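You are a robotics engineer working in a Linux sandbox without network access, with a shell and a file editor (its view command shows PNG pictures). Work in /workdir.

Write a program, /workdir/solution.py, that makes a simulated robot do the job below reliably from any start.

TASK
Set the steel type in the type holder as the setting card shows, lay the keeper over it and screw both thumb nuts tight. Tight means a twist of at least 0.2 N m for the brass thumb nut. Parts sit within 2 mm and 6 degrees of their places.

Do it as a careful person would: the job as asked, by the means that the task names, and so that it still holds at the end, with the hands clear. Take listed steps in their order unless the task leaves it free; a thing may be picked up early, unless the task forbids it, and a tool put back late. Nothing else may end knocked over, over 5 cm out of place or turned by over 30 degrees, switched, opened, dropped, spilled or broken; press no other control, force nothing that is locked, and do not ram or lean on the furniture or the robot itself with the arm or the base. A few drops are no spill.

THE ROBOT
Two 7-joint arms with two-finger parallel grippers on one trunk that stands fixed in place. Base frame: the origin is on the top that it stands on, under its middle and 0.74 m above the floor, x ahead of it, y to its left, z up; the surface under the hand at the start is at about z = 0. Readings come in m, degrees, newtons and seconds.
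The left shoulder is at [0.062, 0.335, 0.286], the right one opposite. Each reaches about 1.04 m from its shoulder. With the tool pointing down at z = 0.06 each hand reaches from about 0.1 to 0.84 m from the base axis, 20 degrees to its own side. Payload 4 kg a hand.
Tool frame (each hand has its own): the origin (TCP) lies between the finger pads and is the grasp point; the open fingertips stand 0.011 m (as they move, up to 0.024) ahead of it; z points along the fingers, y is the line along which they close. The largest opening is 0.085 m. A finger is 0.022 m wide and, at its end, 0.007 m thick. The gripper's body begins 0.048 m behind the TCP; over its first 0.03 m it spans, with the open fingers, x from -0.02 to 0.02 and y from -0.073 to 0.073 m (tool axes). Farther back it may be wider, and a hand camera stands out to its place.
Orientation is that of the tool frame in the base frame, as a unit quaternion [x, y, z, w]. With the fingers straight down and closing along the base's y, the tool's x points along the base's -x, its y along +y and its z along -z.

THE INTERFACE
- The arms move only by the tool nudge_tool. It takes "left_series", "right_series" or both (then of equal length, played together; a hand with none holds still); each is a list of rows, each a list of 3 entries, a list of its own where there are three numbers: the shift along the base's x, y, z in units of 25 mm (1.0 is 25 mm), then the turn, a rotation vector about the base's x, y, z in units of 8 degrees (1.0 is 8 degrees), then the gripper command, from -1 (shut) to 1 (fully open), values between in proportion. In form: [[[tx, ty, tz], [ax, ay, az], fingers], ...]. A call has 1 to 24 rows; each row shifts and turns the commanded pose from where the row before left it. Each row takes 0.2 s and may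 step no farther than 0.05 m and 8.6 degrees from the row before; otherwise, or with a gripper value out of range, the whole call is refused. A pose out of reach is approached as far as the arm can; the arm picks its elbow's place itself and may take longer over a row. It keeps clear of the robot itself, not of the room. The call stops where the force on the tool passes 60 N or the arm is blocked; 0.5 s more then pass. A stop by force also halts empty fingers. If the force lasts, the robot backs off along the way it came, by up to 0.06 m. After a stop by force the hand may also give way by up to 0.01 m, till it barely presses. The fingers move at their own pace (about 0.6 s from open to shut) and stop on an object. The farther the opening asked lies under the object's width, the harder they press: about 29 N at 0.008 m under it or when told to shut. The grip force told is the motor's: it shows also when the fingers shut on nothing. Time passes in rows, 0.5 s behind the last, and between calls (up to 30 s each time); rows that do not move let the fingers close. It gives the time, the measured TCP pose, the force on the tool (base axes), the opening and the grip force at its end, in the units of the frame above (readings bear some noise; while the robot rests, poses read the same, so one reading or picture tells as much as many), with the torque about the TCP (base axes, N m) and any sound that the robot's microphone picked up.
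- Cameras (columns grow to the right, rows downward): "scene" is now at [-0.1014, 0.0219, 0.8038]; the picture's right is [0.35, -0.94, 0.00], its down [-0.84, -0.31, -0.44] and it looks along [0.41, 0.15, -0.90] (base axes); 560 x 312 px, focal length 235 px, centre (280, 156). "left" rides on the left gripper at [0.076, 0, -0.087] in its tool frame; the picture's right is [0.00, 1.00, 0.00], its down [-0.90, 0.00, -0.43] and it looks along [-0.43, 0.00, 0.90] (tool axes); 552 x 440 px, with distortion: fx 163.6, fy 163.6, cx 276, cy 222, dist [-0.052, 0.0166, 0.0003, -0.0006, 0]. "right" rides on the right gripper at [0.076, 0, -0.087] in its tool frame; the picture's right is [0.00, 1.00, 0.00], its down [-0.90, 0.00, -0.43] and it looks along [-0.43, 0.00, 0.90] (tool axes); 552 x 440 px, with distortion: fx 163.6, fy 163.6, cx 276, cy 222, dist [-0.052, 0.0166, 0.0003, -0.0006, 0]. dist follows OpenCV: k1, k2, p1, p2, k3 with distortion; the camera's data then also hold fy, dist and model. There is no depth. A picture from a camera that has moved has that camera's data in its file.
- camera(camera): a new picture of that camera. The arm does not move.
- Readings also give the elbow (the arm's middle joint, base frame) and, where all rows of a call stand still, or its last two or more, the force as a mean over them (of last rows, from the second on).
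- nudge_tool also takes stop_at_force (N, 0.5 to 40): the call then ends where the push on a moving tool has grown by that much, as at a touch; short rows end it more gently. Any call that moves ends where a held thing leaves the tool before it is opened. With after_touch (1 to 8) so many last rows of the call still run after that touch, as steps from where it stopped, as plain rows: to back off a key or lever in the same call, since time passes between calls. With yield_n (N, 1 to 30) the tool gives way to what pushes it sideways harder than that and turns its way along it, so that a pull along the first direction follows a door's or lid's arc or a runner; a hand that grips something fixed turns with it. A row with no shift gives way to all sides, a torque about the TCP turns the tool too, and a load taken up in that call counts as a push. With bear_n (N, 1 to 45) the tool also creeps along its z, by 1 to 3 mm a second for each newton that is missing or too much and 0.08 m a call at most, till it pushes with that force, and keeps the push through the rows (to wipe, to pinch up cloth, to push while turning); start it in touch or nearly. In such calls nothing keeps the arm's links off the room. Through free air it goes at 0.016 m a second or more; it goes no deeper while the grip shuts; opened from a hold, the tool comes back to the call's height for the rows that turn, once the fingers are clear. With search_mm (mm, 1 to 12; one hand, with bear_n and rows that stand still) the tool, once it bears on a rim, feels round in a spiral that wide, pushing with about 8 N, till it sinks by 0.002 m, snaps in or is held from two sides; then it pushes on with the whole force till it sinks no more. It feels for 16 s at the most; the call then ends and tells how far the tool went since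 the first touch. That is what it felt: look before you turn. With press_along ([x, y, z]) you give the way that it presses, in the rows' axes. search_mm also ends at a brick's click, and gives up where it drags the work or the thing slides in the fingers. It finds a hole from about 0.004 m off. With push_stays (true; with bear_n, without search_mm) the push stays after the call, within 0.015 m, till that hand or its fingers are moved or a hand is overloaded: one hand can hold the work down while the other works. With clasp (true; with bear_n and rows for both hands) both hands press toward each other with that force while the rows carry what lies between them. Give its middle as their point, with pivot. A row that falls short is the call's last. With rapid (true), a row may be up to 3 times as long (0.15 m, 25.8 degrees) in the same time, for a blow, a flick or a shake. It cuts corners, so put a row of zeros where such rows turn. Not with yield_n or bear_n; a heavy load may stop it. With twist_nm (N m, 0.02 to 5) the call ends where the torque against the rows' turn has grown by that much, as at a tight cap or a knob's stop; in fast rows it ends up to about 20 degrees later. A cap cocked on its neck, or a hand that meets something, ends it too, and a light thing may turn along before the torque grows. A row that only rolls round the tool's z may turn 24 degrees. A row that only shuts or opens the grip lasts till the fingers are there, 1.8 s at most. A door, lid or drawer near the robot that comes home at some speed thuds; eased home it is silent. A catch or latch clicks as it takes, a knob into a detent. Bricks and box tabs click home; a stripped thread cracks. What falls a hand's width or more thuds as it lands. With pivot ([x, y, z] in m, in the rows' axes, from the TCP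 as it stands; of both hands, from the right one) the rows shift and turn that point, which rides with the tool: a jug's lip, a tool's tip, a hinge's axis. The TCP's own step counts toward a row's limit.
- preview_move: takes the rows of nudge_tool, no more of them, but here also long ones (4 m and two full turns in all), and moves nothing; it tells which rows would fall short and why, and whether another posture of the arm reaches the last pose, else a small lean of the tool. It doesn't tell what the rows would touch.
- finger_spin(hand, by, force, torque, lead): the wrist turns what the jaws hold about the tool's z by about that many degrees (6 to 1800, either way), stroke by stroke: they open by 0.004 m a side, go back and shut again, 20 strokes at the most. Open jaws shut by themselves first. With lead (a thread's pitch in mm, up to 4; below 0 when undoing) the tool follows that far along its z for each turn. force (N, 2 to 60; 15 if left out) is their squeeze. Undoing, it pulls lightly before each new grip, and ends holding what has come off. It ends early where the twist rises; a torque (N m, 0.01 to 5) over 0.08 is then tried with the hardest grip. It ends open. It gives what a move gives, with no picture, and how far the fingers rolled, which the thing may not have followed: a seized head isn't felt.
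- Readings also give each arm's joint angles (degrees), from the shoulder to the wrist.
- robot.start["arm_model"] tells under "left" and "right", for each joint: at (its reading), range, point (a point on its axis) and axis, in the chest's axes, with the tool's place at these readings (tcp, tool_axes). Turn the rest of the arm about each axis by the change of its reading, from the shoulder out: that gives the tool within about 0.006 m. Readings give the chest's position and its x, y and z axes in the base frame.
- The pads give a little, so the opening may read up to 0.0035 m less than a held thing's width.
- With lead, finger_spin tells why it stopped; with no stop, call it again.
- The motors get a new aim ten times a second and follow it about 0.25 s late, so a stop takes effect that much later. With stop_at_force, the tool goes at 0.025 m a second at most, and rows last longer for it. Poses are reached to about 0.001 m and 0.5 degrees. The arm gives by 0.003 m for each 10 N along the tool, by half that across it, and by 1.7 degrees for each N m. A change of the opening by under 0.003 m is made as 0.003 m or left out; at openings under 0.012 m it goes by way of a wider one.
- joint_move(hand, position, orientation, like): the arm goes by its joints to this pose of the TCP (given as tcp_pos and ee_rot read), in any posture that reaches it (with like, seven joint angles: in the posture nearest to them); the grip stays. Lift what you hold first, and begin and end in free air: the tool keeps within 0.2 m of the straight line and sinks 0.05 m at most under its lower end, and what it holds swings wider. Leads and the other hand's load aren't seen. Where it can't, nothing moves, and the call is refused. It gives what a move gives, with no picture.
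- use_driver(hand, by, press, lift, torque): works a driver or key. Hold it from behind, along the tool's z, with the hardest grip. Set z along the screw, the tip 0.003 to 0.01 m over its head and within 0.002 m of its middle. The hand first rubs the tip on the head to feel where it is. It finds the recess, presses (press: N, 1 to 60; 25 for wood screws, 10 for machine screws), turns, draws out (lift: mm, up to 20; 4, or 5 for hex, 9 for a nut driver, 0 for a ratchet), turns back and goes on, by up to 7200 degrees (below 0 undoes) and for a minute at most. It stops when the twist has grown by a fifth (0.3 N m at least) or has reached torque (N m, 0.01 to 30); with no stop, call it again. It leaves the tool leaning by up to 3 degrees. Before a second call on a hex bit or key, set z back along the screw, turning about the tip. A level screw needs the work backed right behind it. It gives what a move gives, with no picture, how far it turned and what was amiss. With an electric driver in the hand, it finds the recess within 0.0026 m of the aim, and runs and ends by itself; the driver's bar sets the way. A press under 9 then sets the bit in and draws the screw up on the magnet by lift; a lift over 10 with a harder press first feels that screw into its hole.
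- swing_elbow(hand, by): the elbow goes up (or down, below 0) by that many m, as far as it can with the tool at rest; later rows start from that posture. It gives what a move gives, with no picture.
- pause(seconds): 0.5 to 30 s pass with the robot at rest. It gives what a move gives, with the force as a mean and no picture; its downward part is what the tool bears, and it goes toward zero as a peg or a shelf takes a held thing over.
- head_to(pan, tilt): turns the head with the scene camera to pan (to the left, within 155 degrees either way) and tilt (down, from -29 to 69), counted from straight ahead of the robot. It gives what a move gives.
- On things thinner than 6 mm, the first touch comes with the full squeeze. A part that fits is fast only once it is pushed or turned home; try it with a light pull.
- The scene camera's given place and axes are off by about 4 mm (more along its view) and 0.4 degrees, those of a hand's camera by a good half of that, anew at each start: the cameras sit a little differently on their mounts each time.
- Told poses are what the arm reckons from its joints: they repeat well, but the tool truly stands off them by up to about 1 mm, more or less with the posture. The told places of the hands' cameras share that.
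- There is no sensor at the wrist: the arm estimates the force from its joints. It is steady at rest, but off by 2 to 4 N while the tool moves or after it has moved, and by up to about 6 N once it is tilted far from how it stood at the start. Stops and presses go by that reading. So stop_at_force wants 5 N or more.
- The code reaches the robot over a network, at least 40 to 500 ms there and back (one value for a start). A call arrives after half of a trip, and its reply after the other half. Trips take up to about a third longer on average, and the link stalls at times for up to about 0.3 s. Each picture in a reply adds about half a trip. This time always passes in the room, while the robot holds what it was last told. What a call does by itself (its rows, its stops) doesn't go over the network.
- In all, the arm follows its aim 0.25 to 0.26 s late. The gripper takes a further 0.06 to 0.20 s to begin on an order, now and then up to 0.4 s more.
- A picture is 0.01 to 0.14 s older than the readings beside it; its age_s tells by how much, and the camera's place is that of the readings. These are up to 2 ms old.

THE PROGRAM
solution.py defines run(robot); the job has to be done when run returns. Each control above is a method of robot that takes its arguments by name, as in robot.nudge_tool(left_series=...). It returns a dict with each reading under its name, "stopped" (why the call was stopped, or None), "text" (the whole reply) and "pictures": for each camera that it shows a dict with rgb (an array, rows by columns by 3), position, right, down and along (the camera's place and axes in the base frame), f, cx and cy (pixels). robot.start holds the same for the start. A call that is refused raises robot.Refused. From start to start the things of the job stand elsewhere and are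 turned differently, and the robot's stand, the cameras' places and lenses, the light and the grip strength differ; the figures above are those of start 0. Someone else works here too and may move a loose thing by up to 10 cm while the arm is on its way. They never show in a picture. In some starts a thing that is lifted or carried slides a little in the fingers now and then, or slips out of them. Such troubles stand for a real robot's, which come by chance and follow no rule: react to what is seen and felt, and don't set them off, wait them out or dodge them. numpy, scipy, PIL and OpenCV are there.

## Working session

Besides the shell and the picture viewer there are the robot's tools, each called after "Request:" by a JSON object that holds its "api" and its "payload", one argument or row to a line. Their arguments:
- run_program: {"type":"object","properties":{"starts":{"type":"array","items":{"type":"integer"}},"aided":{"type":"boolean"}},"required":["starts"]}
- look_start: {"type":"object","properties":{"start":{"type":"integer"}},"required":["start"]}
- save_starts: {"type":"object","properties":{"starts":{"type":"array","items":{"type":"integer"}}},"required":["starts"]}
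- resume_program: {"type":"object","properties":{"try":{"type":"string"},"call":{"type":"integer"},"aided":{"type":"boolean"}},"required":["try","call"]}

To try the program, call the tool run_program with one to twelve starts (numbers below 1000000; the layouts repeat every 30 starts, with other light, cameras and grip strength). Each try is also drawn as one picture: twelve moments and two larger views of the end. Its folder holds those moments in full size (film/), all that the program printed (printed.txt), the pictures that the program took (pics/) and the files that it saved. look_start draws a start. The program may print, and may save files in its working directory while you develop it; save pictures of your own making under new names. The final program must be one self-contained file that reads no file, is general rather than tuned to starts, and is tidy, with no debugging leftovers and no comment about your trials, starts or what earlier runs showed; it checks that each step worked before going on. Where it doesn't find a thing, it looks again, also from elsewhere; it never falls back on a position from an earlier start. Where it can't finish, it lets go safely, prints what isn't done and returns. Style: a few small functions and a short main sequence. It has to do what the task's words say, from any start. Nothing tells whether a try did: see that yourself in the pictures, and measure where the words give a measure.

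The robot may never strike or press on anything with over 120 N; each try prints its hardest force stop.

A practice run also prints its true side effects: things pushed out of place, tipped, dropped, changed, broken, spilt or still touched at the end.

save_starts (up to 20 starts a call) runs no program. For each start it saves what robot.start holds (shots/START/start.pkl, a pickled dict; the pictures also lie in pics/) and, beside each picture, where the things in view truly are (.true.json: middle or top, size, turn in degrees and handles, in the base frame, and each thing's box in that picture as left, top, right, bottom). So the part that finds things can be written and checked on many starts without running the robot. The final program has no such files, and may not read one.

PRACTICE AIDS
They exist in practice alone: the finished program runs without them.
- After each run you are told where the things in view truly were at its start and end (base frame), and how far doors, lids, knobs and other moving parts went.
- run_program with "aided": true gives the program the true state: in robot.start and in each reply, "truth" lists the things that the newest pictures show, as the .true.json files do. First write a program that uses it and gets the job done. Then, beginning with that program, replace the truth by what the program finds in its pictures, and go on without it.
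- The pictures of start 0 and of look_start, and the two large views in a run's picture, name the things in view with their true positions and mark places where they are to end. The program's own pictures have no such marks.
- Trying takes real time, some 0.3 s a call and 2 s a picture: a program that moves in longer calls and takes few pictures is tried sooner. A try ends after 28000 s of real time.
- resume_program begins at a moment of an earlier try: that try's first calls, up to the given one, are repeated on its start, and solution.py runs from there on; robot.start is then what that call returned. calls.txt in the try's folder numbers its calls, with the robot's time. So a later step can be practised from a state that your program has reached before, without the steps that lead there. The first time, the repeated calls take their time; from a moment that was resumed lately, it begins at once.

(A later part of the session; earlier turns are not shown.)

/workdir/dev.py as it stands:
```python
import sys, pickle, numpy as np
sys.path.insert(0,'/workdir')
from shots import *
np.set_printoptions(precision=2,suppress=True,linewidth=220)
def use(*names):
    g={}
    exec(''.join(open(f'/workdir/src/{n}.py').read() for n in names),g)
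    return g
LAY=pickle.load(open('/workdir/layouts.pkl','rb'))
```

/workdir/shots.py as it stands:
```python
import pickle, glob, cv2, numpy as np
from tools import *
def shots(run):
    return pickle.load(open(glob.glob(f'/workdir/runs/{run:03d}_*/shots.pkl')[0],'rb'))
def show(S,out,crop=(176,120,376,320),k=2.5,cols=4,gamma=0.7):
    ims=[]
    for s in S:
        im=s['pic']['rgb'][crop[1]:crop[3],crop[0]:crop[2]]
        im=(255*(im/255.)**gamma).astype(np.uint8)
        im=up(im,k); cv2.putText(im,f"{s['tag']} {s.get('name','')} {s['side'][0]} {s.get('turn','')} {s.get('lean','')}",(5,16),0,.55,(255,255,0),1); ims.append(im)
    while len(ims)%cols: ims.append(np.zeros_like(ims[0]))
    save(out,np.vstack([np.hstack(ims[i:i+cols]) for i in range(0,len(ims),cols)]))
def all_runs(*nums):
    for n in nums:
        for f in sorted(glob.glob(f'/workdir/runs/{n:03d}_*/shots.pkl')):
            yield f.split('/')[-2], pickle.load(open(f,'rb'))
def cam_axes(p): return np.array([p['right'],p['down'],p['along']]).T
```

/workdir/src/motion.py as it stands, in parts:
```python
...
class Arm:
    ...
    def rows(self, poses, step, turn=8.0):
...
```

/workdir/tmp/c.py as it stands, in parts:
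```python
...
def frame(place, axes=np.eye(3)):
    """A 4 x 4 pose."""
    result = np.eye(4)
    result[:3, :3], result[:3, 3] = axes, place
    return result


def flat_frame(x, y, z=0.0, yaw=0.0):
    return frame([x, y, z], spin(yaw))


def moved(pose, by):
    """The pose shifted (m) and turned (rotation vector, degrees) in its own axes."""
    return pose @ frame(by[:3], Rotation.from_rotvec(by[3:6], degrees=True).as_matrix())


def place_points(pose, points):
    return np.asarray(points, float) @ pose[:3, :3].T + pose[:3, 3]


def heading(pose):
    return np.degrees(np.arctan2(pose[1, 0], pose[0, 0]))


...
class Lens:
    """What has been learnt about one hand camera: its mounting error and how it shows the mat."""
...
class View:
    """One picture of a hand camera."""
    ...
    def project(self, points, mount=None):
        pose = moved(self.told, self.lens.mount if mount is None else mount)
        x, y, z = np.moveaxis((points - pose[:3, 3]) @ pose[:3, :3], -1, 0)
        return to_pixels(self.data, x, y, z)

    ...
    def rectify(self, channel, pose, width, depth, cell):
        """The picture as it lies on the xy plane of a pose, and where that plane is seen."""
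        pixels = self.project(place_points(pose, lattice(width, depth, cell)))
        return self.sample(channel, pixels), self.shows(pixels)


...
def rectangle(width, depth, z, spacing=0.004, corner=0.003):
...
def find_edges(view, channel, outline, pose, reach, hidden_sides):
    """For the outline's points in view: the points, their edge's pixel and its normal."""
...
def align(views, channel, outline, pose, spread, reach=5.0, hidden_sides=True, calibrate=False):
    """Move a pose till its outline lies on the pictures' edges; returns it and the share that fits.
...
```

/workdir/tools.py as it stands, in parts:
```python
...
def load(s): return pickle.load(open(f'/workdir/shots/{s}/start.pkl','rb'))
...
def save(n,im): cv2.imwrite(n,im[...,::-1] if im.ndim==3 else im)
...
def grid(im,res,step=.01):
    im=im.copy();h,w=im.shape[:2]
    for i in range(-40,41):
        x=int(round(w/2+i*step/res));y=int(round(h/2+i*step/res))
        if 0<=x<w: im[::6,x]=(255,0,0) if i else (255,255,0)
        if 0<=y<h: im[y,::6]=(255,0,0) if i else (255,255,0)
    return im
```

Request:
{"api": "run_program", "payload": {
  "starts": [22,24,26,29,4,21],
  "aided": true
}}

```text
start 22: the program ran to its end; ended at 295 s after 146 calls; force stops 0; side effects: none; picture: runs/012_start22/film.png
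truly, at the start (base frame, m): figure seven type middle [0.141, 0.078, 0.025], turned -60.0 degrees; dash type middle [0.173, 0.022, 0.025], turned -60.0 degrees; letter k type middle [0.189, -0.005, 0.025], turned -60.0 degrees; figure two type middle [0.201, 0.094, 0.025], turned -60.0 degrees; letter p type middle [0.233, 0.039, 0.025], turned -60.0 degrees; figure three type middle [0.218, -0.445, 0.025], turned -56.0 degrees; figure five type middle [0.236, -0.472, 0.025], turned -56.0 degrees; letter l type middle [0.253, -0.498, 0.025], turned -56.0 degrees; figure seven type middle [0.258, -0.398, 0.025], turned -56.0 degrees; figure four type middle [0.294, -0.452, 0.025], turned -56.0 degrees; type keeper middle [0.379, -0.172, 0.02], turned -108.0 degrees; brass thumb nut middle [0.38, 0.035, 0.008], turned -108.0 degrees; brass thumb nut middle [0.413, -0.348, 0.008], turned -107.0 degrees; setting card middle [0.588, -0.014, 0.133], turned -94.0 degrees; type holder leaflet middle [0.565, -0.497, 0.133], turned -93.0 degrees; figure one type middle [0.217, 0.066, 0.025], turned -60.0 degrees
truly, at the end (base frame, m): dash type middle [0.173, 0.022, 0.025], turned -60.0 degrees; letter k type middle [0.189, -0.005, 0.025], turned -60.0 degrees; letter p type middle [0.233, 0.039, 0.025], turned -60.0 degrees; figure three type middle [0.218, -0.445, 0.025], turned -56.0 degrees; letter l type middle [0.253, -0.498, 0.025], turned -56.0 degrees; type keeper middle [0.379, -0.172, 0.02], turned -108.0 degrees; brass thumb nut middle [0.38, 0.035, 0.008], turned -108.0 degrees; letter r type middle [0.2, -0.419, 0.025], turned -56.0 degrees

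start 24: the program ran to its end; ended at 170 s after 77 calls; force stops 0; side effects: none; picture: runs/012_start24/film.png
truly, at the start (base frame, m): figure seven type middle [0.206, 0.473, 0.025], turned -120.0 degrees; dash type middle [0.174, 0.417, 0.025], turned -120.0 degrees; letter k type middle [0.158, 0.389, 0.025], turned -120.0 degrees; figure two type middle [0.25, 0.429, 0.025], turned -120.0 degrees; letter p type middle [0.218, 0.374, 0.025], turned -120.0 degrees; figure three type middle [0.198, -0.138, 0.025], turned -102.0 degrees; figure five type middle [0.191, -0.169, 0.025], turned -102.0 degrees; letter l type middle [0.184, -0.201, 0.025], turned -102.0 degrees; figure seven type middle [0.26, -0.135, 0.025], turned -102.0 degrees; figure four type middle [0.246, -0.198, 0.025], turned -102.0 degrees; type keeper middle [0.305, 0.146, 0.02], turned -86.0 degrees; brass thumb nut middle [0.309, 0.302, 0.008], turned -96.0 degrees; brass thumb nut middle [0.322, -0.051, 0.008], turned -62.0 degrees; setting card middle [0.494, 0.256, 0.133], turned -100.0 degrees; figure one type middle [0.234, 0.401, 0.025], turned -120.0 degrees; type block middle [0.208, 0.416, 0.008], turned -120.0 degrees
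truly, at the end (base frame, m): dash type middle [0.174, 0.417, 0.025], turned -120.0 degrees; letter k type middle [0.158, 0.389, 0.025], turned -120.0 degrees; figure two type middle [0.25, 0.429, 0.025], turned -120.0 degrees; letter p type middle [0.218, 0.374, 0.025], turned -120.0 degrees; figure three type middle [0.198, -0.138, 0.025], turned -102.0 degrees; figure five type middle [0.191, -0.169, 0.025], turned -102.0 degrees; letter l type middle [0.184, -0.201, 0.025], turned -102.0 degrees; figure seven type middle [0.26, -0.135, 0.025], turned -102.0 degrees; figure four type middle [0.246, -0.198, 0.025], turned -102.0 degrees; type keeper middle [0.305, 0.146, 0.02], turned -86.0 degrees; brass thumb nut middle [0.309, 0.302, 0.008], turned -96.0 degrees; brass thumb nut middle [0.322, -0.051, 0.008], turned -62.0 degrees; letter e type middle [0.19, 0.445, 0.025], turned -120.0 degrees; figure one type middle [0.234, 0.401, 0.025], turned -120.0 degrees; type block middle [0.208, 0.416, 0.008], turned -120.0 degrees; outer plate middle [0.162, -0.807, 0.02], turned -90.0 degrees
the left arm was stopped: None

start 26: the program ran to its end; ended at 184 s after 78 calls; force stops 0; side effects: none; picture: runs/012_start26/film.png
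truly, at the start (base frame, m): figure seven type middle [0.154, 0.431, 0.025], turned -77.0 degrees; dash type middle [0.168, 0.369, 0.025], turned -77.0 degrees; letter k type middle [0.175, 0.337, 0.025], turned -77.0 degrees; figure two type middle [0.216, 0.429, 0.025], turned -77.0 degrees; letter p type middle [0.23, 0.367, 0.025], turned -77.0 degrees; figure seven type middle [0.184, -0.06, 0.025], turned -62.0 degrees; figure four type middle [0.215, -0.116, 0.025], turned -62.0 degrees; type keeper middle [0.262, 0.176, 0.02], turned -90.0 degrees; brass thumb nut middle [0.302, 0.347, 0.008], turned -98.0 degrees; brass thumb nut middle [0.35, -0.066, 0.008], turned -63.0 degrees; setting card middle [0.496, 0.373, 0.133], turned -75.0 degrees; figure one type middle [0.223, 0.398, 0.025], turned -77.0 degrees; keeper rest middle [0.262, 0.176, 0.009], turned -90.0 degrees; type holder middle [0.195, 0.13, 0.027], turned -90.0 degrees; type block middle [0.194, 0.391, 0.008], turned -77.0 degrees; letter e type middle [0.161, 0.4, 0.025], turned -77.0 degrees
truly, at the end (base frame, m): letter k type middle [0.175, 0.337, 0.025], turned -77.0 degrees; letter p type middle [0.23, 0.367, 0.025], turned -77.0 degrees; letter l type middle [0.17, -0.159, 0.025], turned -62.0 degrees; figure four type middle [0.215, -0.116, 0.025], turned -62.0 degrees; type keeper middle [0.262, 0.176, 0.02], turned -90.0 degrees; brass thumb nut middle [0.302, 0.347, 0.008], turned -98.0 degrees; brass thumb nut middle [0.35, -0.066, 0.008], turned -63.0 degrees; figure one type middle [0.223, 0.398, 0.025], turned -77.0 degrees; type block middle [0.194, 0.391, 0.008], turned -77.0 degrees; outer plate middle [0.162, -0.807, 0.02], turned -90.0 degrees; setting card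 middle [0.496, 0.373, 0.133], turned -75.0 degrees; push-on clip middle [0.217, -0.807, 0.019], turned -90.0 degrees; inner plate middle [0.162, -0.913, 0.02], turned -90.0 degrees; outer plate middle [0.272, -0.807, 0.02], turned -90.0 degrees
the left arm was stopped: None

start 29: the program ran to its end; ended at 301 s after 143 calls; force stops 0; side effects: none; picture: runs/012_start29/film.png
truly, at the start (base frame, m): figure seven type middle [0.183, 0.479, 0.025], turned -109.0 degrees; dash type middle [0.162, 0.418, 0.025], turned -109.0 degrees; letter k type middle [0.151, 0.388, 0.025], turned -109.0 degrees; figure two type middle [0.234, 0.444, 0.025], turned -109.0 degrees; letter p type middle [0.213, 0.384, 0.025], turned -109.0 degrees; figure three type middle [0.198, -0.026, 0.025], turned -129.0 degrees; figure five type middle [0.178, -0.051, 0.025], turned -129.0 degrees; letter l type middle [0.158, -0.076, 0.025], turned -129.0 degrees; figure seven type middle [0.255, -0.051, 0.025], turned -129.0 degrees; figure four type middle [0.215, -0.101, 0.025], turned -129.0 degrees; type keeper middle [0.4, 0.208, 0.02], turned -90.0 degrees; brass thumb nut middle [0.382, 0.377, 0.008], turned -107.0 degrees; brass thumb nut middle [0.416, -0.02, 0.008], turned -116.0 degrees; type holder leaflet middle [0.555, -0.07, 0.133], turned -91.0 degrees; letter r type middle [0.218, -0.001, 0.025], turned -129.0 degrees; letter f type middle [0.235, -0.076, 0.025], turned -129.0 degrees
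truly, at the end (base frame, m): figure two type middle [0.234, 0.444, 0.025], turned -109.0 degrees; letter p type middle [0.213, 0.384, 0.025], turned -109.0 degrees; figure three type middle [0.198, -0.026, 0.025], turned -129.0 degrees; figure five type middle [0.178, -0.051, 0.025], turned -129.0 degrees; letter l type middle [0.158, -0.076, 0.025], turned -129.0 degrees; figure seven type middle [0.255, -0.051, 0.025], turned -129.0 degrees; figure four type middle [0.215, -0.101, 0.025], turned -129.0 degrees; type keeper middle [0.4, 0.208, 0.02], turned -90.0 degrees; brass thumb nut middle [0.382, 0.377, 0.008], turned -107.0 degrees; brass thumb nut middle [0.416, -0.02, 0.008], turned -116.0 degrees; letter e type middle [0.172, 0.449, 0.025], turned -109.0 degrees; outer plate middle [0.262, -0.757, 0.02], turned -90.0 degrees; type block middle [0.195, 0.424, 0.008], turned -109.0 degrees; figure one type middle [0.224, 0.414, 0.025], turned -109.0 degrees

start 4: the program ran to its end; ended at 283 s after 142 calls; force stops 0; side effects: none; picture: runs/012_start4/film.png
truly, at the start (base frame, m): figure seven type middle [0.194, 0.456, 0.025], turned -69.0 degrees; dash type middle [0.217, 0.396, 0.025], turned -69.0 degrees; letter k type middle [0.229, 0.366, 0.025], turned -69.0 degrees; figure two type middle [0.256, 0.463, 0.025], turned -69.0 degrees; letter p type middle [0.279, 0.403, 0.025], turned -69.0 degrees; figure three type middle [0.149, -0.084, 0.025], turned -105.0 degrees; figure five type middle [0.141, -0.115, 0.025], turned -105.0 degrees; letter l type middle [0.133, -0.146, 0.025], turned -105.0 degrees; figure seven type middle [0.212, -0.084, 0.025], turned -105.0 degrees; figure four type middle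 [0.195, -0.146, 0.025], turned -105.0 degrees; type keeper middle [0.386, 0.159, 0.02], turned -87.0 degrees; brass thumb nut middle [0.305, 0.305, 0.008], turned -67.0 degrees; brass thumb nut middle [0.379, -0.081, 0.008], turned -97.0 degrees; keeper rest middle [0.386, 0.159, 0.009], turned -87.0 degrees; type holder middle [0.245, 0.13, 0.027], turned -90.0 degrees; letter f type middle [0.203, -0.115, 0.025], turned -105.0 degrees
truly, at the end (base frame, m): dash type middle [0.217, 0.396, 0.025], turned -69.0 degrees; letter k type middle [0.229, 0.366, 0.025], turned -69.0 degrees; figure two type middle [0.256, 0.463, 0.025], turned -69.0 degrees; letter p type middle [0.279, 0.403, 0.025], turned -69.0 degrees; figure three type middle [0.149, -0.084, 0.025], turned -105.0 degrees; figure five type middle [0.141, -0.115, 0.025], turned -105.0 degrees; letter l type middle [0.133, -0.146, 0.025], turned -105.0 degrees; figure seven type middle [0.212, -0.084, 0.025], turned -105.0 degrees; figure four type middle [0.195, -0.146, 0.025], turned -105.0 degrees; type keeper middle [0.386, 0.159, 0.02], turned -87.0 degrees; brass thumb nut middle [0.305, 0.305, 0.008], turned -67.0 degrees; brass thumb nut middle [0.379, -0.081, 0.008], turned -97.0 degrees; outer plate middle [0.212, -0.807, 0.02], turned -90.0 degrees; letter e type middle [0.206, 0.426, 0.025], turned -69.0 degrees; push-on clip middle [0.267, -0.807, 0.019], turned -90.0 degrees

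start 21: the program ran to its end; ended at 186 s after 75 calls; force stops 0; side effects: none; picture: runs/012_start21/film.png
truly, at the start (base frame, m): figure seven type middle [0.126, 0.556, 0.025], turned -79.0 degrees; dash type middle [0.139, 0.493, 0.025], turned -79.0 degrees; letter k type middle [0.145, 0.461, 0.025], turned -79.0 degrees; figure two type middle [0.188, 0.551, 0.025], turned -79.0 degrees; letter p type middle [0.2, 0.488, 0.025], turned -79.0 degrees; figure three type middle [0.181, -0.038, 0.025], turned -63.0 degrees; figure five type middle [0.196, -0.067, 0.025], turned -63.0 degrees; letter l type middle [0.211, -0.095, 0.025], turned -63.0 degrees; figure seven type middle [0.227, 0.004, 0.025], turned -63.0 degrees; figure four type middle [0.256, -0.053, 0.025], turned -63.0 degrees; type keeper middle [0.349, 0.202, 0.02], turned -107.0 degrees; brass thumb nut middle [0.296, 0.456, 0.008], turned -101.0 degrees; brass thumb nut middle [0.449, 0.119, 0.008], turned -72.0 degrees; letter f type middle [0.242, -0.025, 0.025], turned -63.0 degrees; type holder leaflet middle [0.527, -0.159, 0.133], turned -95.0 degrees; type block middle [0.215, -0.038, 0.008], turned -63.0 degrees
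truly, at the end (base frame, m): letter k type middle [0.145, 0.461, 0.025], turned -79.0 degrees; figure two type middle [0.188, 0.551, 0.025], turned -79.0 degrees; letter p type middle [0.2, 0.488, 0.025], turned -79.0 degrees; figure three type middle [0.181, -0.038, 0.025], turned -63.0 degrees; figure five type middle [0.196, -0.067, 0.025], turned -63.0 degrees; letter l type middle [0.211, -0.095, 0.025], turned -63.0 degrees; figure seven type middle [0.227, 0.004, 0.025], turned -63.0 degrees; figure four type middle [0.256, -0.053, 0.025], turned -63.0 degrees; type keeper middle [0.349, 0.202, 0.02], turned -107.0 degrees; brass thumb nut middle [0.296, 0.456, 0.008], turned -101.0 degrees; brass thumb nut middle [0.449, 0.119, 0.008], turned -72.0 degrees; figure one type middle [0.194, 0.52, 0.025], turned -79.0 degrees; type block middle [0.165, 0.514, 0.008], turned -79.0 degrees; outer plate middle [0.212, -0.707, 0.02], turned -90.0 degrees; inner plate middle [0.212, -0.813, 0.02], turned -90.0 degrees; push-on clip middle [0.267, -0.707, 0.019], turned -90.0 degrees
the left arm was stopped: None
```

```bash
cd /workdir && cat > solution.py <<'EOF'
def run(robot):
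    print('\n'.join(l for l in robot.start['text'].split('\n') if not l.startswith(('right','chest','head'))))
EOF
./py - <<'EOF'
from dev import *
for name,S in all_runs(12):
    if name[-2:] in('24','26','21'):
        print(name); 
        for s in S[-3:]: print('  ',s['tag'],s['pose'],s['q'])
EOF
tail -4 runs/012_start24/calls.txt
```

```text
012_start21
   local [  0.25   0.16   0.1  -90.    -0.  ] [-84.  -49.4 -89.3 137.  -59.5  61.9 -56.3]
   local [  0.24   0.3    0.1  180.   -20.  ] [-132.6  -38.3 -114.9  131.8  -34.2   57.    43.8]
   keeper [  0.28   0.24   0.08 150.    -0.  ] [-123.8  -27.6 -127.8  140.8  -47.3   30.1   65.9]
012_start24
   local [  0.2   0.2   0.1  90.  -20. ] [ -92.1  -25.9 -137.4  135.8   -5.7   39.4   49.1]
   local [   0.2    0.2    0.1 -180.   -20. ] [-113.7  -31.2 -122.8  135.1  -35.7   54.6   19.8]
   keeper [  0.23   0.15   0.08 180.    -0.  ] [ -96.1  -28.2 -125.2  139.3  -46.6   32.2    9.6]
012_start26
   local [  0.2   0.2   0.1  90.  -20. ] [ -93.7  -26.3 -139.7  136.1   -4.8   38.3   47.4]
   local [   0.2    0.2    0.1 -180.   -20. ] [-115.2  -31.6 -124.5  135.2  -36.1   53.8   20. ]
   keeper [ 0.34  0.2   0.08 15.   -0.  ] [-146.8  -25.4 -164.9  130.4  -14.6   25.6  158.8]
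74 162.4 s pause
75 162.6 s camera
76 168.2 s nudge_tool
77 169.8 s nudge_tool
```

Request:
{"api": "resume_program", "payload": {
  "try": "runs/012_start24",
  "call": 77
}}

```text
start 24: the program ran to its end; ended at 170 s after 0 calls; force stops 0; side effects: none; picture: runs/013_start24/film.png
truly, at the start (base frame, m): figure seven type middle [0.206, 0.473, 0.025], turned -120.0 degrees; dash type middle [0.174, 0.417, 0.025], turned -120.0 degrees; letter k type middle [0.158, 0.389, 0.025], turned -120.0 degrees; figure two type middle [0.25, 0.429, 0.025], turned -120.0 degrees; letter p type middle [0.218, 0.374, 0.025], turned -120.0 degrees; figure three type middle [0.198, -0.138, 0.025], turned -102.0 degrees; figure five type middle [0.191, -0.169, 0.025], turned -102.0 degrees; letter l type middle [0.184, -0.201, 0.025], turned -102.0 degrees; figure seven type middle [0.26, -0.135, 0.025], turned -102.0 degrees; figure four type middle [0.246, -0.198, 0.025], turned -102.0 degrees; type keeper middle [0.305, 0.146, 0.02], turned -86.0 degrees; brass thumb nut middle [0.309, 0.302, 0.008], turned -96.0 degrees; brass thumb nut middle [0.322, -0.051, 0.008], turned -62.0 degrees; setting card middle [0.494, 0.256, 0.133], turned -100.0 degrees; figure one type middle [0.234, 0.401, 0.025], turned -120.0 degrees; type block middle [0.208, 0.416, 0.008], turned -120.0 degrees
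truly, at the end (base frame, m): figure seven type middle [0.206, 0.473, 0.025], turned -120.0 degrees; dash type middle [0.174, 0.417, 0.025], turned -120.0 degrees; figure two type middle [0.25, 0.429, 0.025], turned -120.0 degrees; letter p type middle [0.218, 0.374, 0.025], turned -120.0 degrees; figure three type middle [0.198, -0.138, 0.025], turned -102.0 degrees; figure five type middle [0.191, -0.169, 0.025], turned -102.0 degrees; letter l type middle [0.184, -0.201, 0.025], turned -102.0 degrees; figure seven type middle [0.26, -0.135, 0.025], turned -102.0 degrees; figure four type middle [0.246, -0.198, 0.025], turned -102.0 degrees; type keeper middle [0.305, 0.146, 0.02], turned -86.0 degrees; brass thumb nut middle [0.309, 0.302, 0.008], turned -96.0 degrees; brass thumb nut middle [0.322, -0.051, 0.008], turned -62.0 degrees; letter e type middle [0.19, 0.445, 0.025], turned -120.0 degrees; figure one type middle [0.234, 0.401, 0.025], turned -120.0 degrees; type block middle [0.208, 0.416, 0.008], turned -120.0 degrees; outer plate middle [0.162, -0.807, 0.02], turned -90.0 degrees
clock: 169.8
left_tcp_pos: [0.1839, 0.6085, 0.274]
left_ee_rot: [0.785, 0.62, 0.004, -0.003]
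left_ft_force: [3.6, -0.5, 2.6]
left_ft_torque: [0.13, 0.47, -0.18]
left_width: 0.0853
left_finger_force: 0.0
left_joint angles: [-175.7, -14.8, -91.9, 109.9, -15.9, 69.7, 12.6]
left_elbow: [0.1718, 0.3101, 0.691]
left hand out of reach, approached as far as the arm can: row 5 (row 5: joint 1 at its end (1 is at the shoulder); short by 0.012 m and 2.0 degrees)
left joints allow a turn about the tool's z of: [160.0, -200.0]
```

```bash
cd /workdir && cat > tmp/t11.py <<'EOF'
from dev import *
globals().update(use('motion','camera'))
from collections import Counter
R=list(all_runs(12))
print(Counter((s['side'],s['tag']) for s in R[0][1]))
for dims in ((.245,.056,.022),(.246,.056,.022),(.247,.056,.022),(.246,.057,.022),(.246,.056,.023),(.246,.056,.021)):
  OUT=rectangle(*dims); rows=[]
  for name,S in R:
    st=int(name.split('start')[1]); hx,hy=LAY[st%30]['holder']
    for side in ('left','right'):
        lens=Lens()
        V=[(s,View(s['pic'],lens,s['width'])) for s in S if s['side']==side and s['tag'] in('survey','holder','local')]
        if len(V)<4: continue
        H=flat_frame(hx,hy,0,-90)
        p=H
        for k in range(2): p,sup=align([v for s,v in V],'warm',OUT,p,[.005,.005,.003,0,0,1],hidden_sides=False,calibrate=True)
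        m1=lens.mount*[1000,1000,1000,1,1,1]
        errs=[];res=[]
        for s,v in V:
            keep,px,n,w=find_edges(v,'warm',OUT,p,2,False)
            r=np.sum((px-v.project(place_points(p,OUT[keep,:3])))*n,1); ends=abs(OUT[keep,3])>.5
            res.append([np.median(r[(w>.3)&ends]) if ((w>.3)&ends).any() else np.nan,np.median(r[(w>.3)&~ends]),np.median(abs(r[w>.3]))])
            if s['tag']=='local':
                q,su=align([v],'warm',OUT,p,[.001,.001,0,0,0,.2],reach=3,hidden_sides=False)
                loc=np.linalg.inv(H)@np.r_[s['seat'],1]
                errs.append((q@loc)[:2]-s['seat'][:2])
        errs=np.array(errs).reshape(-1,2)*1000
        rows.append(np.r_[(p-H)[:3,3]*1000,heading(p)+90,m1,np.nanmean(res,0),errs.std(0)])
        if dims==(.246,.056,.022): print(name[4:],side[0],len(V),rows[-1])
  print(dims,np.mean(rows,0),'\n',' '*20,np.std(rows,0))
EOF
time ./py -W ignore tmp/t11.py; ./py - <<'EOF'
from dev import *
J=np.array([[load(s)[h+'_joint angles'] for h in('left','right')] for s in range(30)]).reshape(-1,7)
print(J.min(0),J.max(0)); print(load(0)['arm_model']['left']['range'])
EOF
```

```text
Counter({('left', 'holder'): 6, ('left', 'local'): 5, ('left', 'block'): 2, ('left', 'survey'): 1, ('left', 'survey2'): 1, ('right', 'survey'): 1, ('right', 'survey2'): 1, ('left', 'keeper'): 1})
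(0.245, 0.056, 0.022) [-0.53 -0.17  0.89 -0.02 -0.19  0.39 -0.07 -0.02  0.03  0.01  0.09  0.03  0.15  0.17  0.2 ] 
                      [0.8  1.09 2.32 0.08 1.86 1.61 1.8  0.17 0.21 0.18 0.11 0.04 0.04 0.11 0.08]
start21 l 12 [-1.02  0.27  3.55 -0.01 -0.7   3.69  4.18  0.24  0.22  0.04 -0.35 -0.04  0.21  0.5   0.41]
start22 l 16 [-1.16 -0.1   2.37  0.03 -2.13  0.73  1.09 -0.19  0.1   0.05 -0.25  0.06  0.14  0.09  0.28]
start22 r 14 [-0.33 -1.14  1.21 -0.    1.77  1.12 -1.78 -0.19  0.43 -0.36 -0.29  0.06  0.17  0.1   0.48]
start24 l 12 [-1.96  0.74  2.22 -0.19  0.06  1.12 -1.49 -0.14 -0.12  0.3  -0.05  0.07  0.21  0.23  0.43]
start26 l 12 [-1.03 -1.27  1.54  0.04 -0.96  1.33  1.13  0.28 -0.    0.21 -0.18  0.03  0.12  0.11  0.26]
start29 l 14 [ 0.92 -0.86  0.09 -0.02  0.05 -0.9  -0.46 -0.02  0.18 -0.16 -0.22  0.1   0.14  0.11  0.25]
start29 r 16 [-0.07  0.1  -4.94 -0.01  3.29 -1.68 -1.72  0.03 -0.26  0.02 -0.02  0.04  0.11  0.08  0.27]
start4 l 14 [ 0.18  2.49  0.61  0.13 -3.44 -1.56 -0.51 -0.19 -0.03 -0.03 -0.3   0.12  0.17  0.18  0.32]
start4 r 16 [-0.36 -0.88 -0.41 -0.06  0.12 -1.03 -0.91 -0.11 -0.17  0.03 -0.28  0.01  0.12  0.11  0.3 ]
(0.246, 0.056, 0.022) [-0.54 -0.07  0.69 -0.01 -0.21  0.31 -0.05 -0.03  0.04  0.01 -0.22  0.05  0.15  0.17  0.33] 
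                      [0.8  1.12 2.3  0.08 1.87 1.66 1.81 0.17 0.2  0.18 0.11 0.04 0.04 0.13 0.08]
(0.247, 0.056, 0.022) [-0.53  0.44  0.74 -0.01 -0.23  0.27 -0.04 -0.04  0.04  0.01 -0.39  0.04  0.16  0.16  0.44] 
                      [0.8  1.29 2.31 0.08 1.89 1.63 1.85 0.17 0.2  0.19 0.16 0.04 0.04 0.1  0.17]
(0.246, 0.057, 0.022) [-0.57 -0.2  -0.21  0.01 -0.16 -0.32 -0.42 -0.15  0.03 -0.01  0.12 -0.25  0.26  0.24  0.25] 
                      [0.84 1.12 2.58 0.08 1.96 1.75 1.63 0.18 0.17 0.15 0.12 0.06 0.04 0.19 0.08]
(0.246, 0.056, 0.023) [-0.54 -0.07 -0.26 -0.01 -0.21  0.33 -0.09 -0.03  0.04  0.01 -0.22  0.05  0.15  0.17  0.33] 
                      [0.8  1.12 2.27 0.08 1.87 1.64 1.82 0.17 0.2  0.18 0.11 0.04 0.04 0.13 0.08]
(0.246, 0.056, 0.021) [-0.54 -0.07  1.65 -0.01 -0.21  0.29 -0.01 -0.03  0.04  0.01 -0.22  0.05  0.15  0.17  0.33] 
                      [0.8  1.12 2.33 0.08 1.87 1.67 1.8  0.17 0.2  0.18 0.11 0.04 0.04 0.13 0.08]
[-112.6    5.   -50.4   41.3  -24.5   65.5 -157.8] [ 52.4  47.3  67.6 103.9  14.9  95.  137.5]
[[-175.0, 175.0], [-126.0, 126.0], [-175.0, 175.0], [2.0, 145.0], [-175.0, 175.0], [-117.0, 117.0], [-175.0, 175.0]]
real	0m17.168s
user	0m16.220s
sys	0m0.567s
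```

```bash
cd /workdir && cat > tmp/t12.py <<'EOF'
from dev import *
globals().update(use('motion','camera'))
R=list(all_runs(12))
OUT=rectangle(.245,.056,.022); ims=[]; CAL={}
for name,S in R:
    st=int(name.split('start')[1]); hx,hy=LAY[st%30]['holder']
    for side in ('left','right'):
        lens=Lens()
        V=[(s,View(s['pic'],lens,s['width'])) for s in S if s['side']==side and s['tag'] in('survey','holder','local')]
        if len(V)<4: continue
        p=H=flat_frame(hx,hy,0,-90)
        for k in range(2): p,sup=align([v for s,v in V],'warm',OUT,p,[.005,.005,0,0,0,1],hidden_sides=False,calibrate=True)
        CAL[name,side]=lens,p
        print(name,side,(p-H)[:2,3]*1000,lens.mount*[1000,1000,1000,1,1,1])
        s,v=[x for x in V if x[0]['tag']=='holder'][0]
        T=frame(s['tcp'],Rotation.from_quat(s['rot']).as_matrix())
        if not ims: print(np.round(np.linalg.inv(T)@v.told,4).tolist())
        row=[]
        for sg in (-1,1):
            # plane x=+0.011 of the tool: u along y, v along z
            P=T@frame([.011,sg*.0455,.002],np.array([[0,0,1],[1,0,0],[0,1,0.]]))
            im,_=v.rectify('rgb',P,.024,.036,.0002); im=np.clip(255*(im/255)**.7,0,255).astype(np.uint8)
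            im[:,60+int(-sg*15)][::4]=(255,0,0); im[45,::4]=(255,0,0); row.append(im)
        ims.append(np.hstack(row))
while len(ims)%5: ims.append(0*ims[0])
save('tmp/a.png',up(np.vstack([np.hstack(ims[i:i+5]) for i in range(0,len(ims),5)]),1.5))
pickle.dump({k:(l.mount,l.mat,p) for k,(l,p) in CAL.items()},open('tmp/cal.pkl','wb'))
EOF
./py -W ignore tmp/t12.py
```

```text
012_start21 left [-1.11  0.17] [-0.99  1.14  7.23  0.06  0.36 -0.15]
[[-0.0003, -0.9028, -0.43, 0.0771], [1.0, -0.0005, 0.0005, 0.0009], [-0.0006, -0.43, 0.9027, -0.0879], [0.0, 0.0, 0.0, 1.0]]
012_start22 left [-1.16 -0.05] [-2.05 -0.39  3.39 -0.2   0.07  0.05]
012_start22 right [-0.4  -1.22] [ 1.68  0.39 -0.71 -0.22  0.45 -0.32]
012_start24 left [-2.15  0.56] [-0.35 -0.14  0.27 -0.18  0.03  0.14]
012_start26 left [-1.14 -1.59] [-0.94  0.45  2.39  0.24  0.02  0.14]
012_start29 left [ 0.93 -1.11] [ 0.11 -0.82 -0.27  0.02  0.16 -0.16]
012_start29 right [-0.06  0.23] [ 3.29  0.42 -5.96  0.04 -0.26  0.02]
012_start4 left [0.16 2.27] [-3.49 -1.82  0.28 -0.17 -0.01 -0.02]
012_start4 right [-0.37 -0.77] [ 0.16 -0.77 -1.16 -0.07 -0.19  0.04]
```

View /workdir/tmp/a.png

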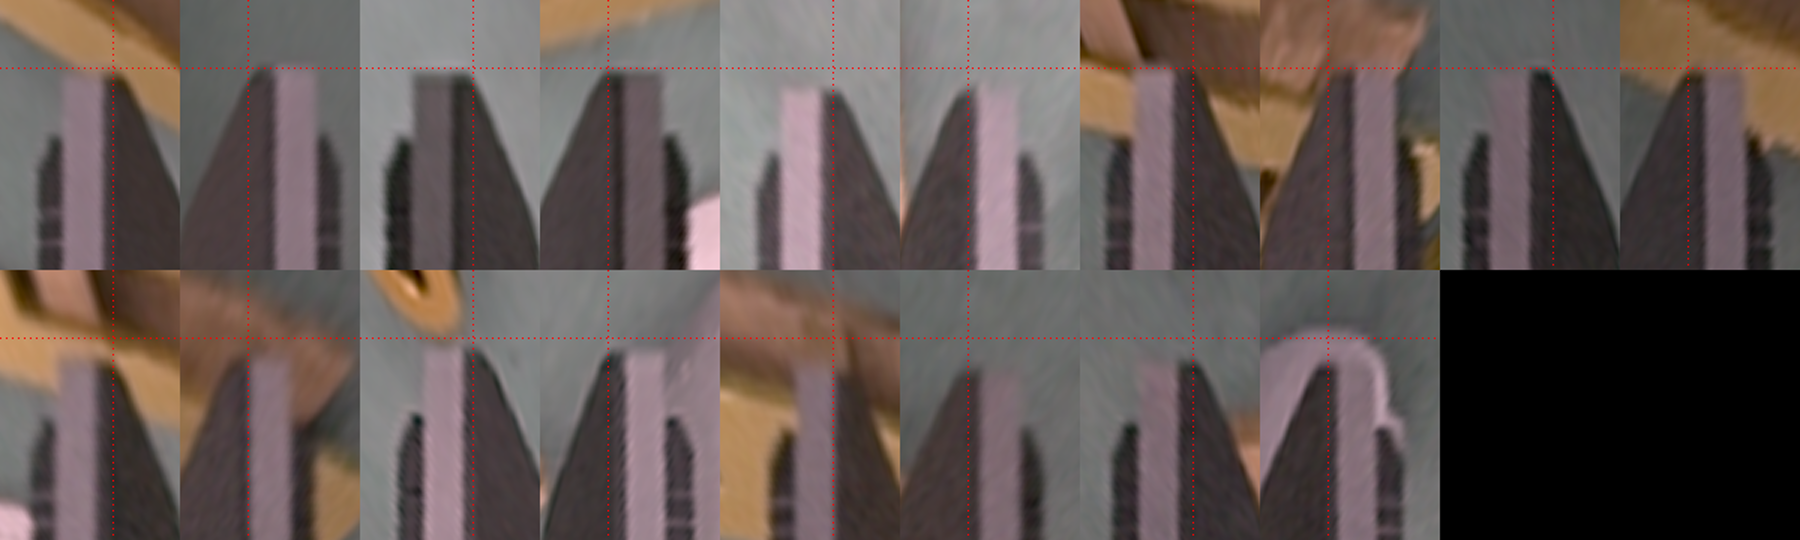

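```bash
cd /workdir && cat > tmp/t13.py <<'EOF'
from dev import *
globals().update(use('motion','camera'))
R=list(all_runs(12)); C=pickle.load(open('tmp/cal.pkl','rb'))
OUT=rectangle(.245,.056,.022)
for name,S in R:
    st=int(name.split('start')[1]); hx,hy=LAY[st%30]['holder']
    for side in ('left','right'):
        if (name,side) not in C: continue
        lens=Lens(); lens.mount,lens.mat,p=C[name,side]
        V=[(s,View(s['pic'],lens,s['width'])) for s in S if s['side']==side and s['tag'] in('survey','holder','local')]
        obs=[]
        for s,v in V:
            keep,px,n,w=find_edges(v,'warm',OUT,p,2,False); obs.append((v,OUT[keep,:3],px,n,w))
        H=flat_frame(hx,hy,0,-90)
        def res(x,m):
            x=x*m; out=[]
            P=flat_frame(hx+x[0]/1000,hy+x[1]/1000,x[2]/1000,-90+x[3])@frame([0,0,0],Rotation.from_rotvec([x[13],x[14],0],degrees=True).as_matrix())
            for v,pts,px,n,w in obs:
                q=v.project(place_points(P,pts),x[4:10]*[.001,.001,.001,1,1,1]); c=np.array([v.data['cx'],v.data['cy']]); d=(q-c)
                q=c+d*(1+x[10]/100+x[11]/100*(d**2).sum(1,keepdims=True)/163**2)
                out.append((np.sum((q-px)*n,1)+x[12])*w)
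            return np.concatenate(out)
        print(name,side,'f',V[0][1].data['f'],V[0][1].data['cx'],V[0][1].data['cy'])
        for m in ([1,1,0,1]+[1]*6+[0,0,0,0,0],[1,1,1,1]+[1]*6+[0,0,1,0,0],[1,1,0,1]+[1]*6+[1,0,1,0,0],[1,1,1,1]+[1]*6+[1,1,1,1,1]):
            r=least_squares(res,np.zeros(15),args=(np.array(m),),loss='cauchy',f_scale=.3)
            print('   ',r.x*m,f'{r.cost:.1f}')
EOF
./py -W ignore tmp/t13.py
```

```text
012_start21 left f 163.6 276.0 222.0
    [-1.11  0.36 -0.    0.25 -1.28  1.12  7.58  0.07  0.45 -0.16  0.    0.    0.    0.    0.  ] 45.0
    [-1.01  0.08  3.35  0.01 -0.73  3.56  4.42  0.25  0.24  0.03  0.    0.    0.04  0.    0.  ] 34.5
    [-1.08  0.07  0.    0.23 -1.16  1.46  5.55  0.19  0.42 -0.15  1.   -0.    0.03  0.    0.  ] 42.1
    [-1.02  0.09  3.11  0.06 -0.85  3.77  3.92  0.37  0.29 -0.    0.63  0.04  0.02  0.04 -0.03] 32.4
012_start22 left f 163.6 276.0 222.0
    [-1.16 -0.04 -0.    0.01 -2.07 -0.45  3.39 -0.22  0.08  0.05  0.    0.    0.    0.    0.  ] 28.6
    [-1.17 -0.02  2.09  0.01 -2.09  0.46  1.3  -0.23  0.08  0.06  0.   -0.    0.09  0.    0.  ] 25.5
    [-1.17 -0.03  0.    0.   -2.06 -0.38  2.99 -0.21  0.07  0.06  0.16  0.    0.08  0.    0.  ] 25.5
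    [-1.22  0.06  1.51  0.   -2.09  0.18  1.74 -0.24  0.08  0.06  0.16 -0.12  0.08 -0.14 -0.12] 23.6
012_start22 right f 163.6 276.0 222.0
    [-0.4  -1.2  -0.   -0.03  1.6   0.35 -0.72 -0.23  0.48 -0.34  0.    0.    0.    0.    0.  ] 40.0
    [-0.3  -1.15  1.4   0.04  1.7   1.17 -1.94 -0.2   0.48 -0.4   0.    0.    0.06  0.    0.  ] 33.6
    [-0.38 -1.2  -0.   -0.01  1.82  0.69 -1.64 -0.13  0.42 -0.34  0.66  0.    0.06  0.    0.  ] 35.4
    [-0.26 -0.98  1.28  0.05  1.84  1.35 -2.44 -0.1   0.43 -0.39  0.55 -0.01  0.04  0.14 -0.2 ] 29.3
012_start24 left f 163.6 276.0 222.0
    [-2.15  0.54 -0.   -0.01 -0.37 -0.15  0.28 -0.18  0.02  0.16  0.    0.    0.    0.    0.  ] 43.7
    [-1.91  0.54  2.89 -0.3   0.34  1.48 -1.9  -0.12 -0.22  0.37  0.   -0.    0.04  0.    0.  ] 33.4
    [-2.1   0.55  0.   -0.1  -0.36  0.32 -0.45 -0.09 -0.01  0.26  0.4  -0.    0.13  0.    0.  ] 40.2
    [-1.84  0.45  2.88 -0.33  0.46  1.73 -2.27 -0.03 -0.26  0.38  0.34  0.04  0.02  0.15  0.07] 32.2
012_start26 left f 163.6 276.0 222.0
    [-1.13 -1.58  0.    0.1  -0.95  0.48  2.44  0.26  0.02  0.14  0.    0.    0.    0.    0.  ] 26.3
    [-1.01 -1.54  1.75  0.03 -0.98  1.43  1.04  0.29 -0.01  0.22  0.    0.    0.03  0.    0.  ] 16.9
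    [-1.12 -1.62 -0.    0.09 -0.91  0.84  1.8   0.37  0.01  0.14  0.51  0.    0.04  0.    0.  ] 21.9
    [-0.97 -1.49  1.64  0.03 -1.01  1.7   0.57  0.4   0.    0.22  0.47  0.08  0.    0.1  -0.05] 14.7
012_start29 left f 163.6 276.0 222.0
    [ 0.93 -1.11  0.   -0.01  0.06 -0.81 -0.28  0.03  0.17 -0.17  0.    0.    0.    0.    0.  ] 27.7
    [  0.94  -1.1   32.72   0.05  -0.19  13.38 -30.28   0.01   0.25  -0.21   0.     0.     0.16   0.     0.  ] 18.8
    [ 0.92 -1.12 -0.    0.01 -0.09 -0.43 -1.73  0.11  0.22 -0.19  0.77  0.    0.12  0.    0.  ] 15.9
    [  0.89  -1.1   14.43   0.03  -0.17   5.75 -14.63   0.1    0.24  -0.2    0.72  -0.05   0.12  -0.1   -0.05] 15.5
012_start29 right f 163.6 276.0 222.0
    [-0.06  0.21  0.   -0.02  3.38  0.44 -5.96  0.04 -0.28  0.02  0.    0.    0.    0.    0.  ] 23.5
    [-0.06  0.2   0.24 -0.02  3.37  0.55 -6.29  0.04 -0.28  0.02  0.    0.    0.03  0.    0.  ] 23.1
    [-0.06  0.2  -0.   -0.01  3.36  0.71 -6.93  0.13 -0.27  0.01  0.62 -0.    0.01  0.    0.  ] 21.2
    [-0.07  0.17  0.13 -0.01  3.36  0.81 -7.14  0.14 -0.27  0.01  0.66  0.04  0.01 -0.03  0.04] 21.1
012_start4 left f 163.6 276.0 222.0
    [ 0.16  2.28 -0.    0.13 -3.51 -1.92  0.24 -0.2  -0.01 -0.02  0.    0.    0.    0.    0.  ] 31.0
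    [  0.12   2.29 -23.28   0.12  -3.61 -12.06  20.84  -0.27   0.01  -0.     0.     0.     0.14   0.     0.  ] 24.9
    [ 0.16  2.27  0.    0.13 -3.64 -1.75 -1.02 -0.17  0.03 -0.01  0.62  0.    0.12  0.    0.  ] 23.6
    [  0.08   2.24 -32.48   0.11  -3.58 -15.71  28.23  -0.16  -0.01  -0.01   0.61   0.03   0.12  -0.09   0.12] 22.3
012_start4 right f 163.6 276.0 222.0
    [-0.36 -0.78 -0.   -0.08  0.2  -0.78 -1.17 -0.07 -0.2   0.04  0.    0.    0.    0.    0.  ] 26.2
    [-0.36 -0.79  0.84 -0.08  0.2  -0.41 -1.93 -0.07 -0.2   0.04  0.    0.    0.    0.    0.  ] 26.1
    [-0.36 -0.81  0.   -0.06  0.11 -0.47 -2.03  0.03 -0.17  0.02  0.65 -0.   -0.02  0.    0.  ] 23.1
    [-0.39 -0.79  1.15 -0.06  0.13 -0.03 -2.99  0.01 -0.17  0.02  0.63 -0.06 -0.02 -0.08 -0.06] 22.5
```

```bash
cd /workdir && cat > tmp/t14.py <<'EOF'
from dev import *
globals().update(use('motion','camera'))
R=list(all_runs(12)); C=pickle.load(open('tmp/cal.pkl','rb'))
cards=[];blocks=[];keep=[]
def u8(im): return np.clip(im,0,255).astype(np.uint8)
for name,S in R:
    for s in S:
        if (name,s['side']) not in C: continue
        lens=Lens(); lens.mount,lens.mat,p=C[name,s['side']]; v=View(s['pic'],lens,s['width'])
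        if s['tag']=='card':
            _,x,y,yaw=s['card']; print(name,s['side'],s['pose'])
            a=np.degrees(np.arctan2(1,.505))
            P=moved(flat_frame(x,y,0,yaw),[0,-.0965,0,a,0,0]); P=moved(P,[0,.115,0,0,0,0])
            im,ok=v.rectify('rgb',P,.46,.14,.0005); im=u8(im*lens.mat); im[~ok]//=2; cards.append(grid(im,.0005,.02))
        if s['tag']=='block':
            x,y,yaw=s['block']; im,ok=v.rectify('rgb',flat_frame(x,y,.044,yaw),.15,.1,.00033); im=u8(im*lens.mat); blocks.append(im)
        if s['tag']=='keeper':
            x,y,yaw=LAY[int(name.split('start')[1])]['keeper']; im,ok=v.rectify('rgb',flat_frame(x,y,.023,yaw),.28,.06,.00033); keep.append(grid(u8(im*lens.mat),.00033,.01))
def tile(ims,c):
    ims=list(ims)
    while len(ims)%c: ims.append(0*ims[0])
    return np.vstack([np.hstack(ims[i:i+c]) for i in range(0,len(ims),c)])
save('tmp/a.png',tile(cards,2)); save('tmp/b.png',tile(blocks[:16],4)); save('tmp/c.png',tile(keep[:8],2))
EOF
./py -W ignore tmp/t14.py
```

```text
012_start22 left [  0.49  -0.     0.2   -0.   -15.  ]
012_start22 right [  0.49  -0.     0.2    0.   -15.  ]
012_start24 left [  0.32   0.25   0.29 -30.   -30.  ]
012_start26 left [  0.41   0.35   0.22  15.   -30.  ]
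```

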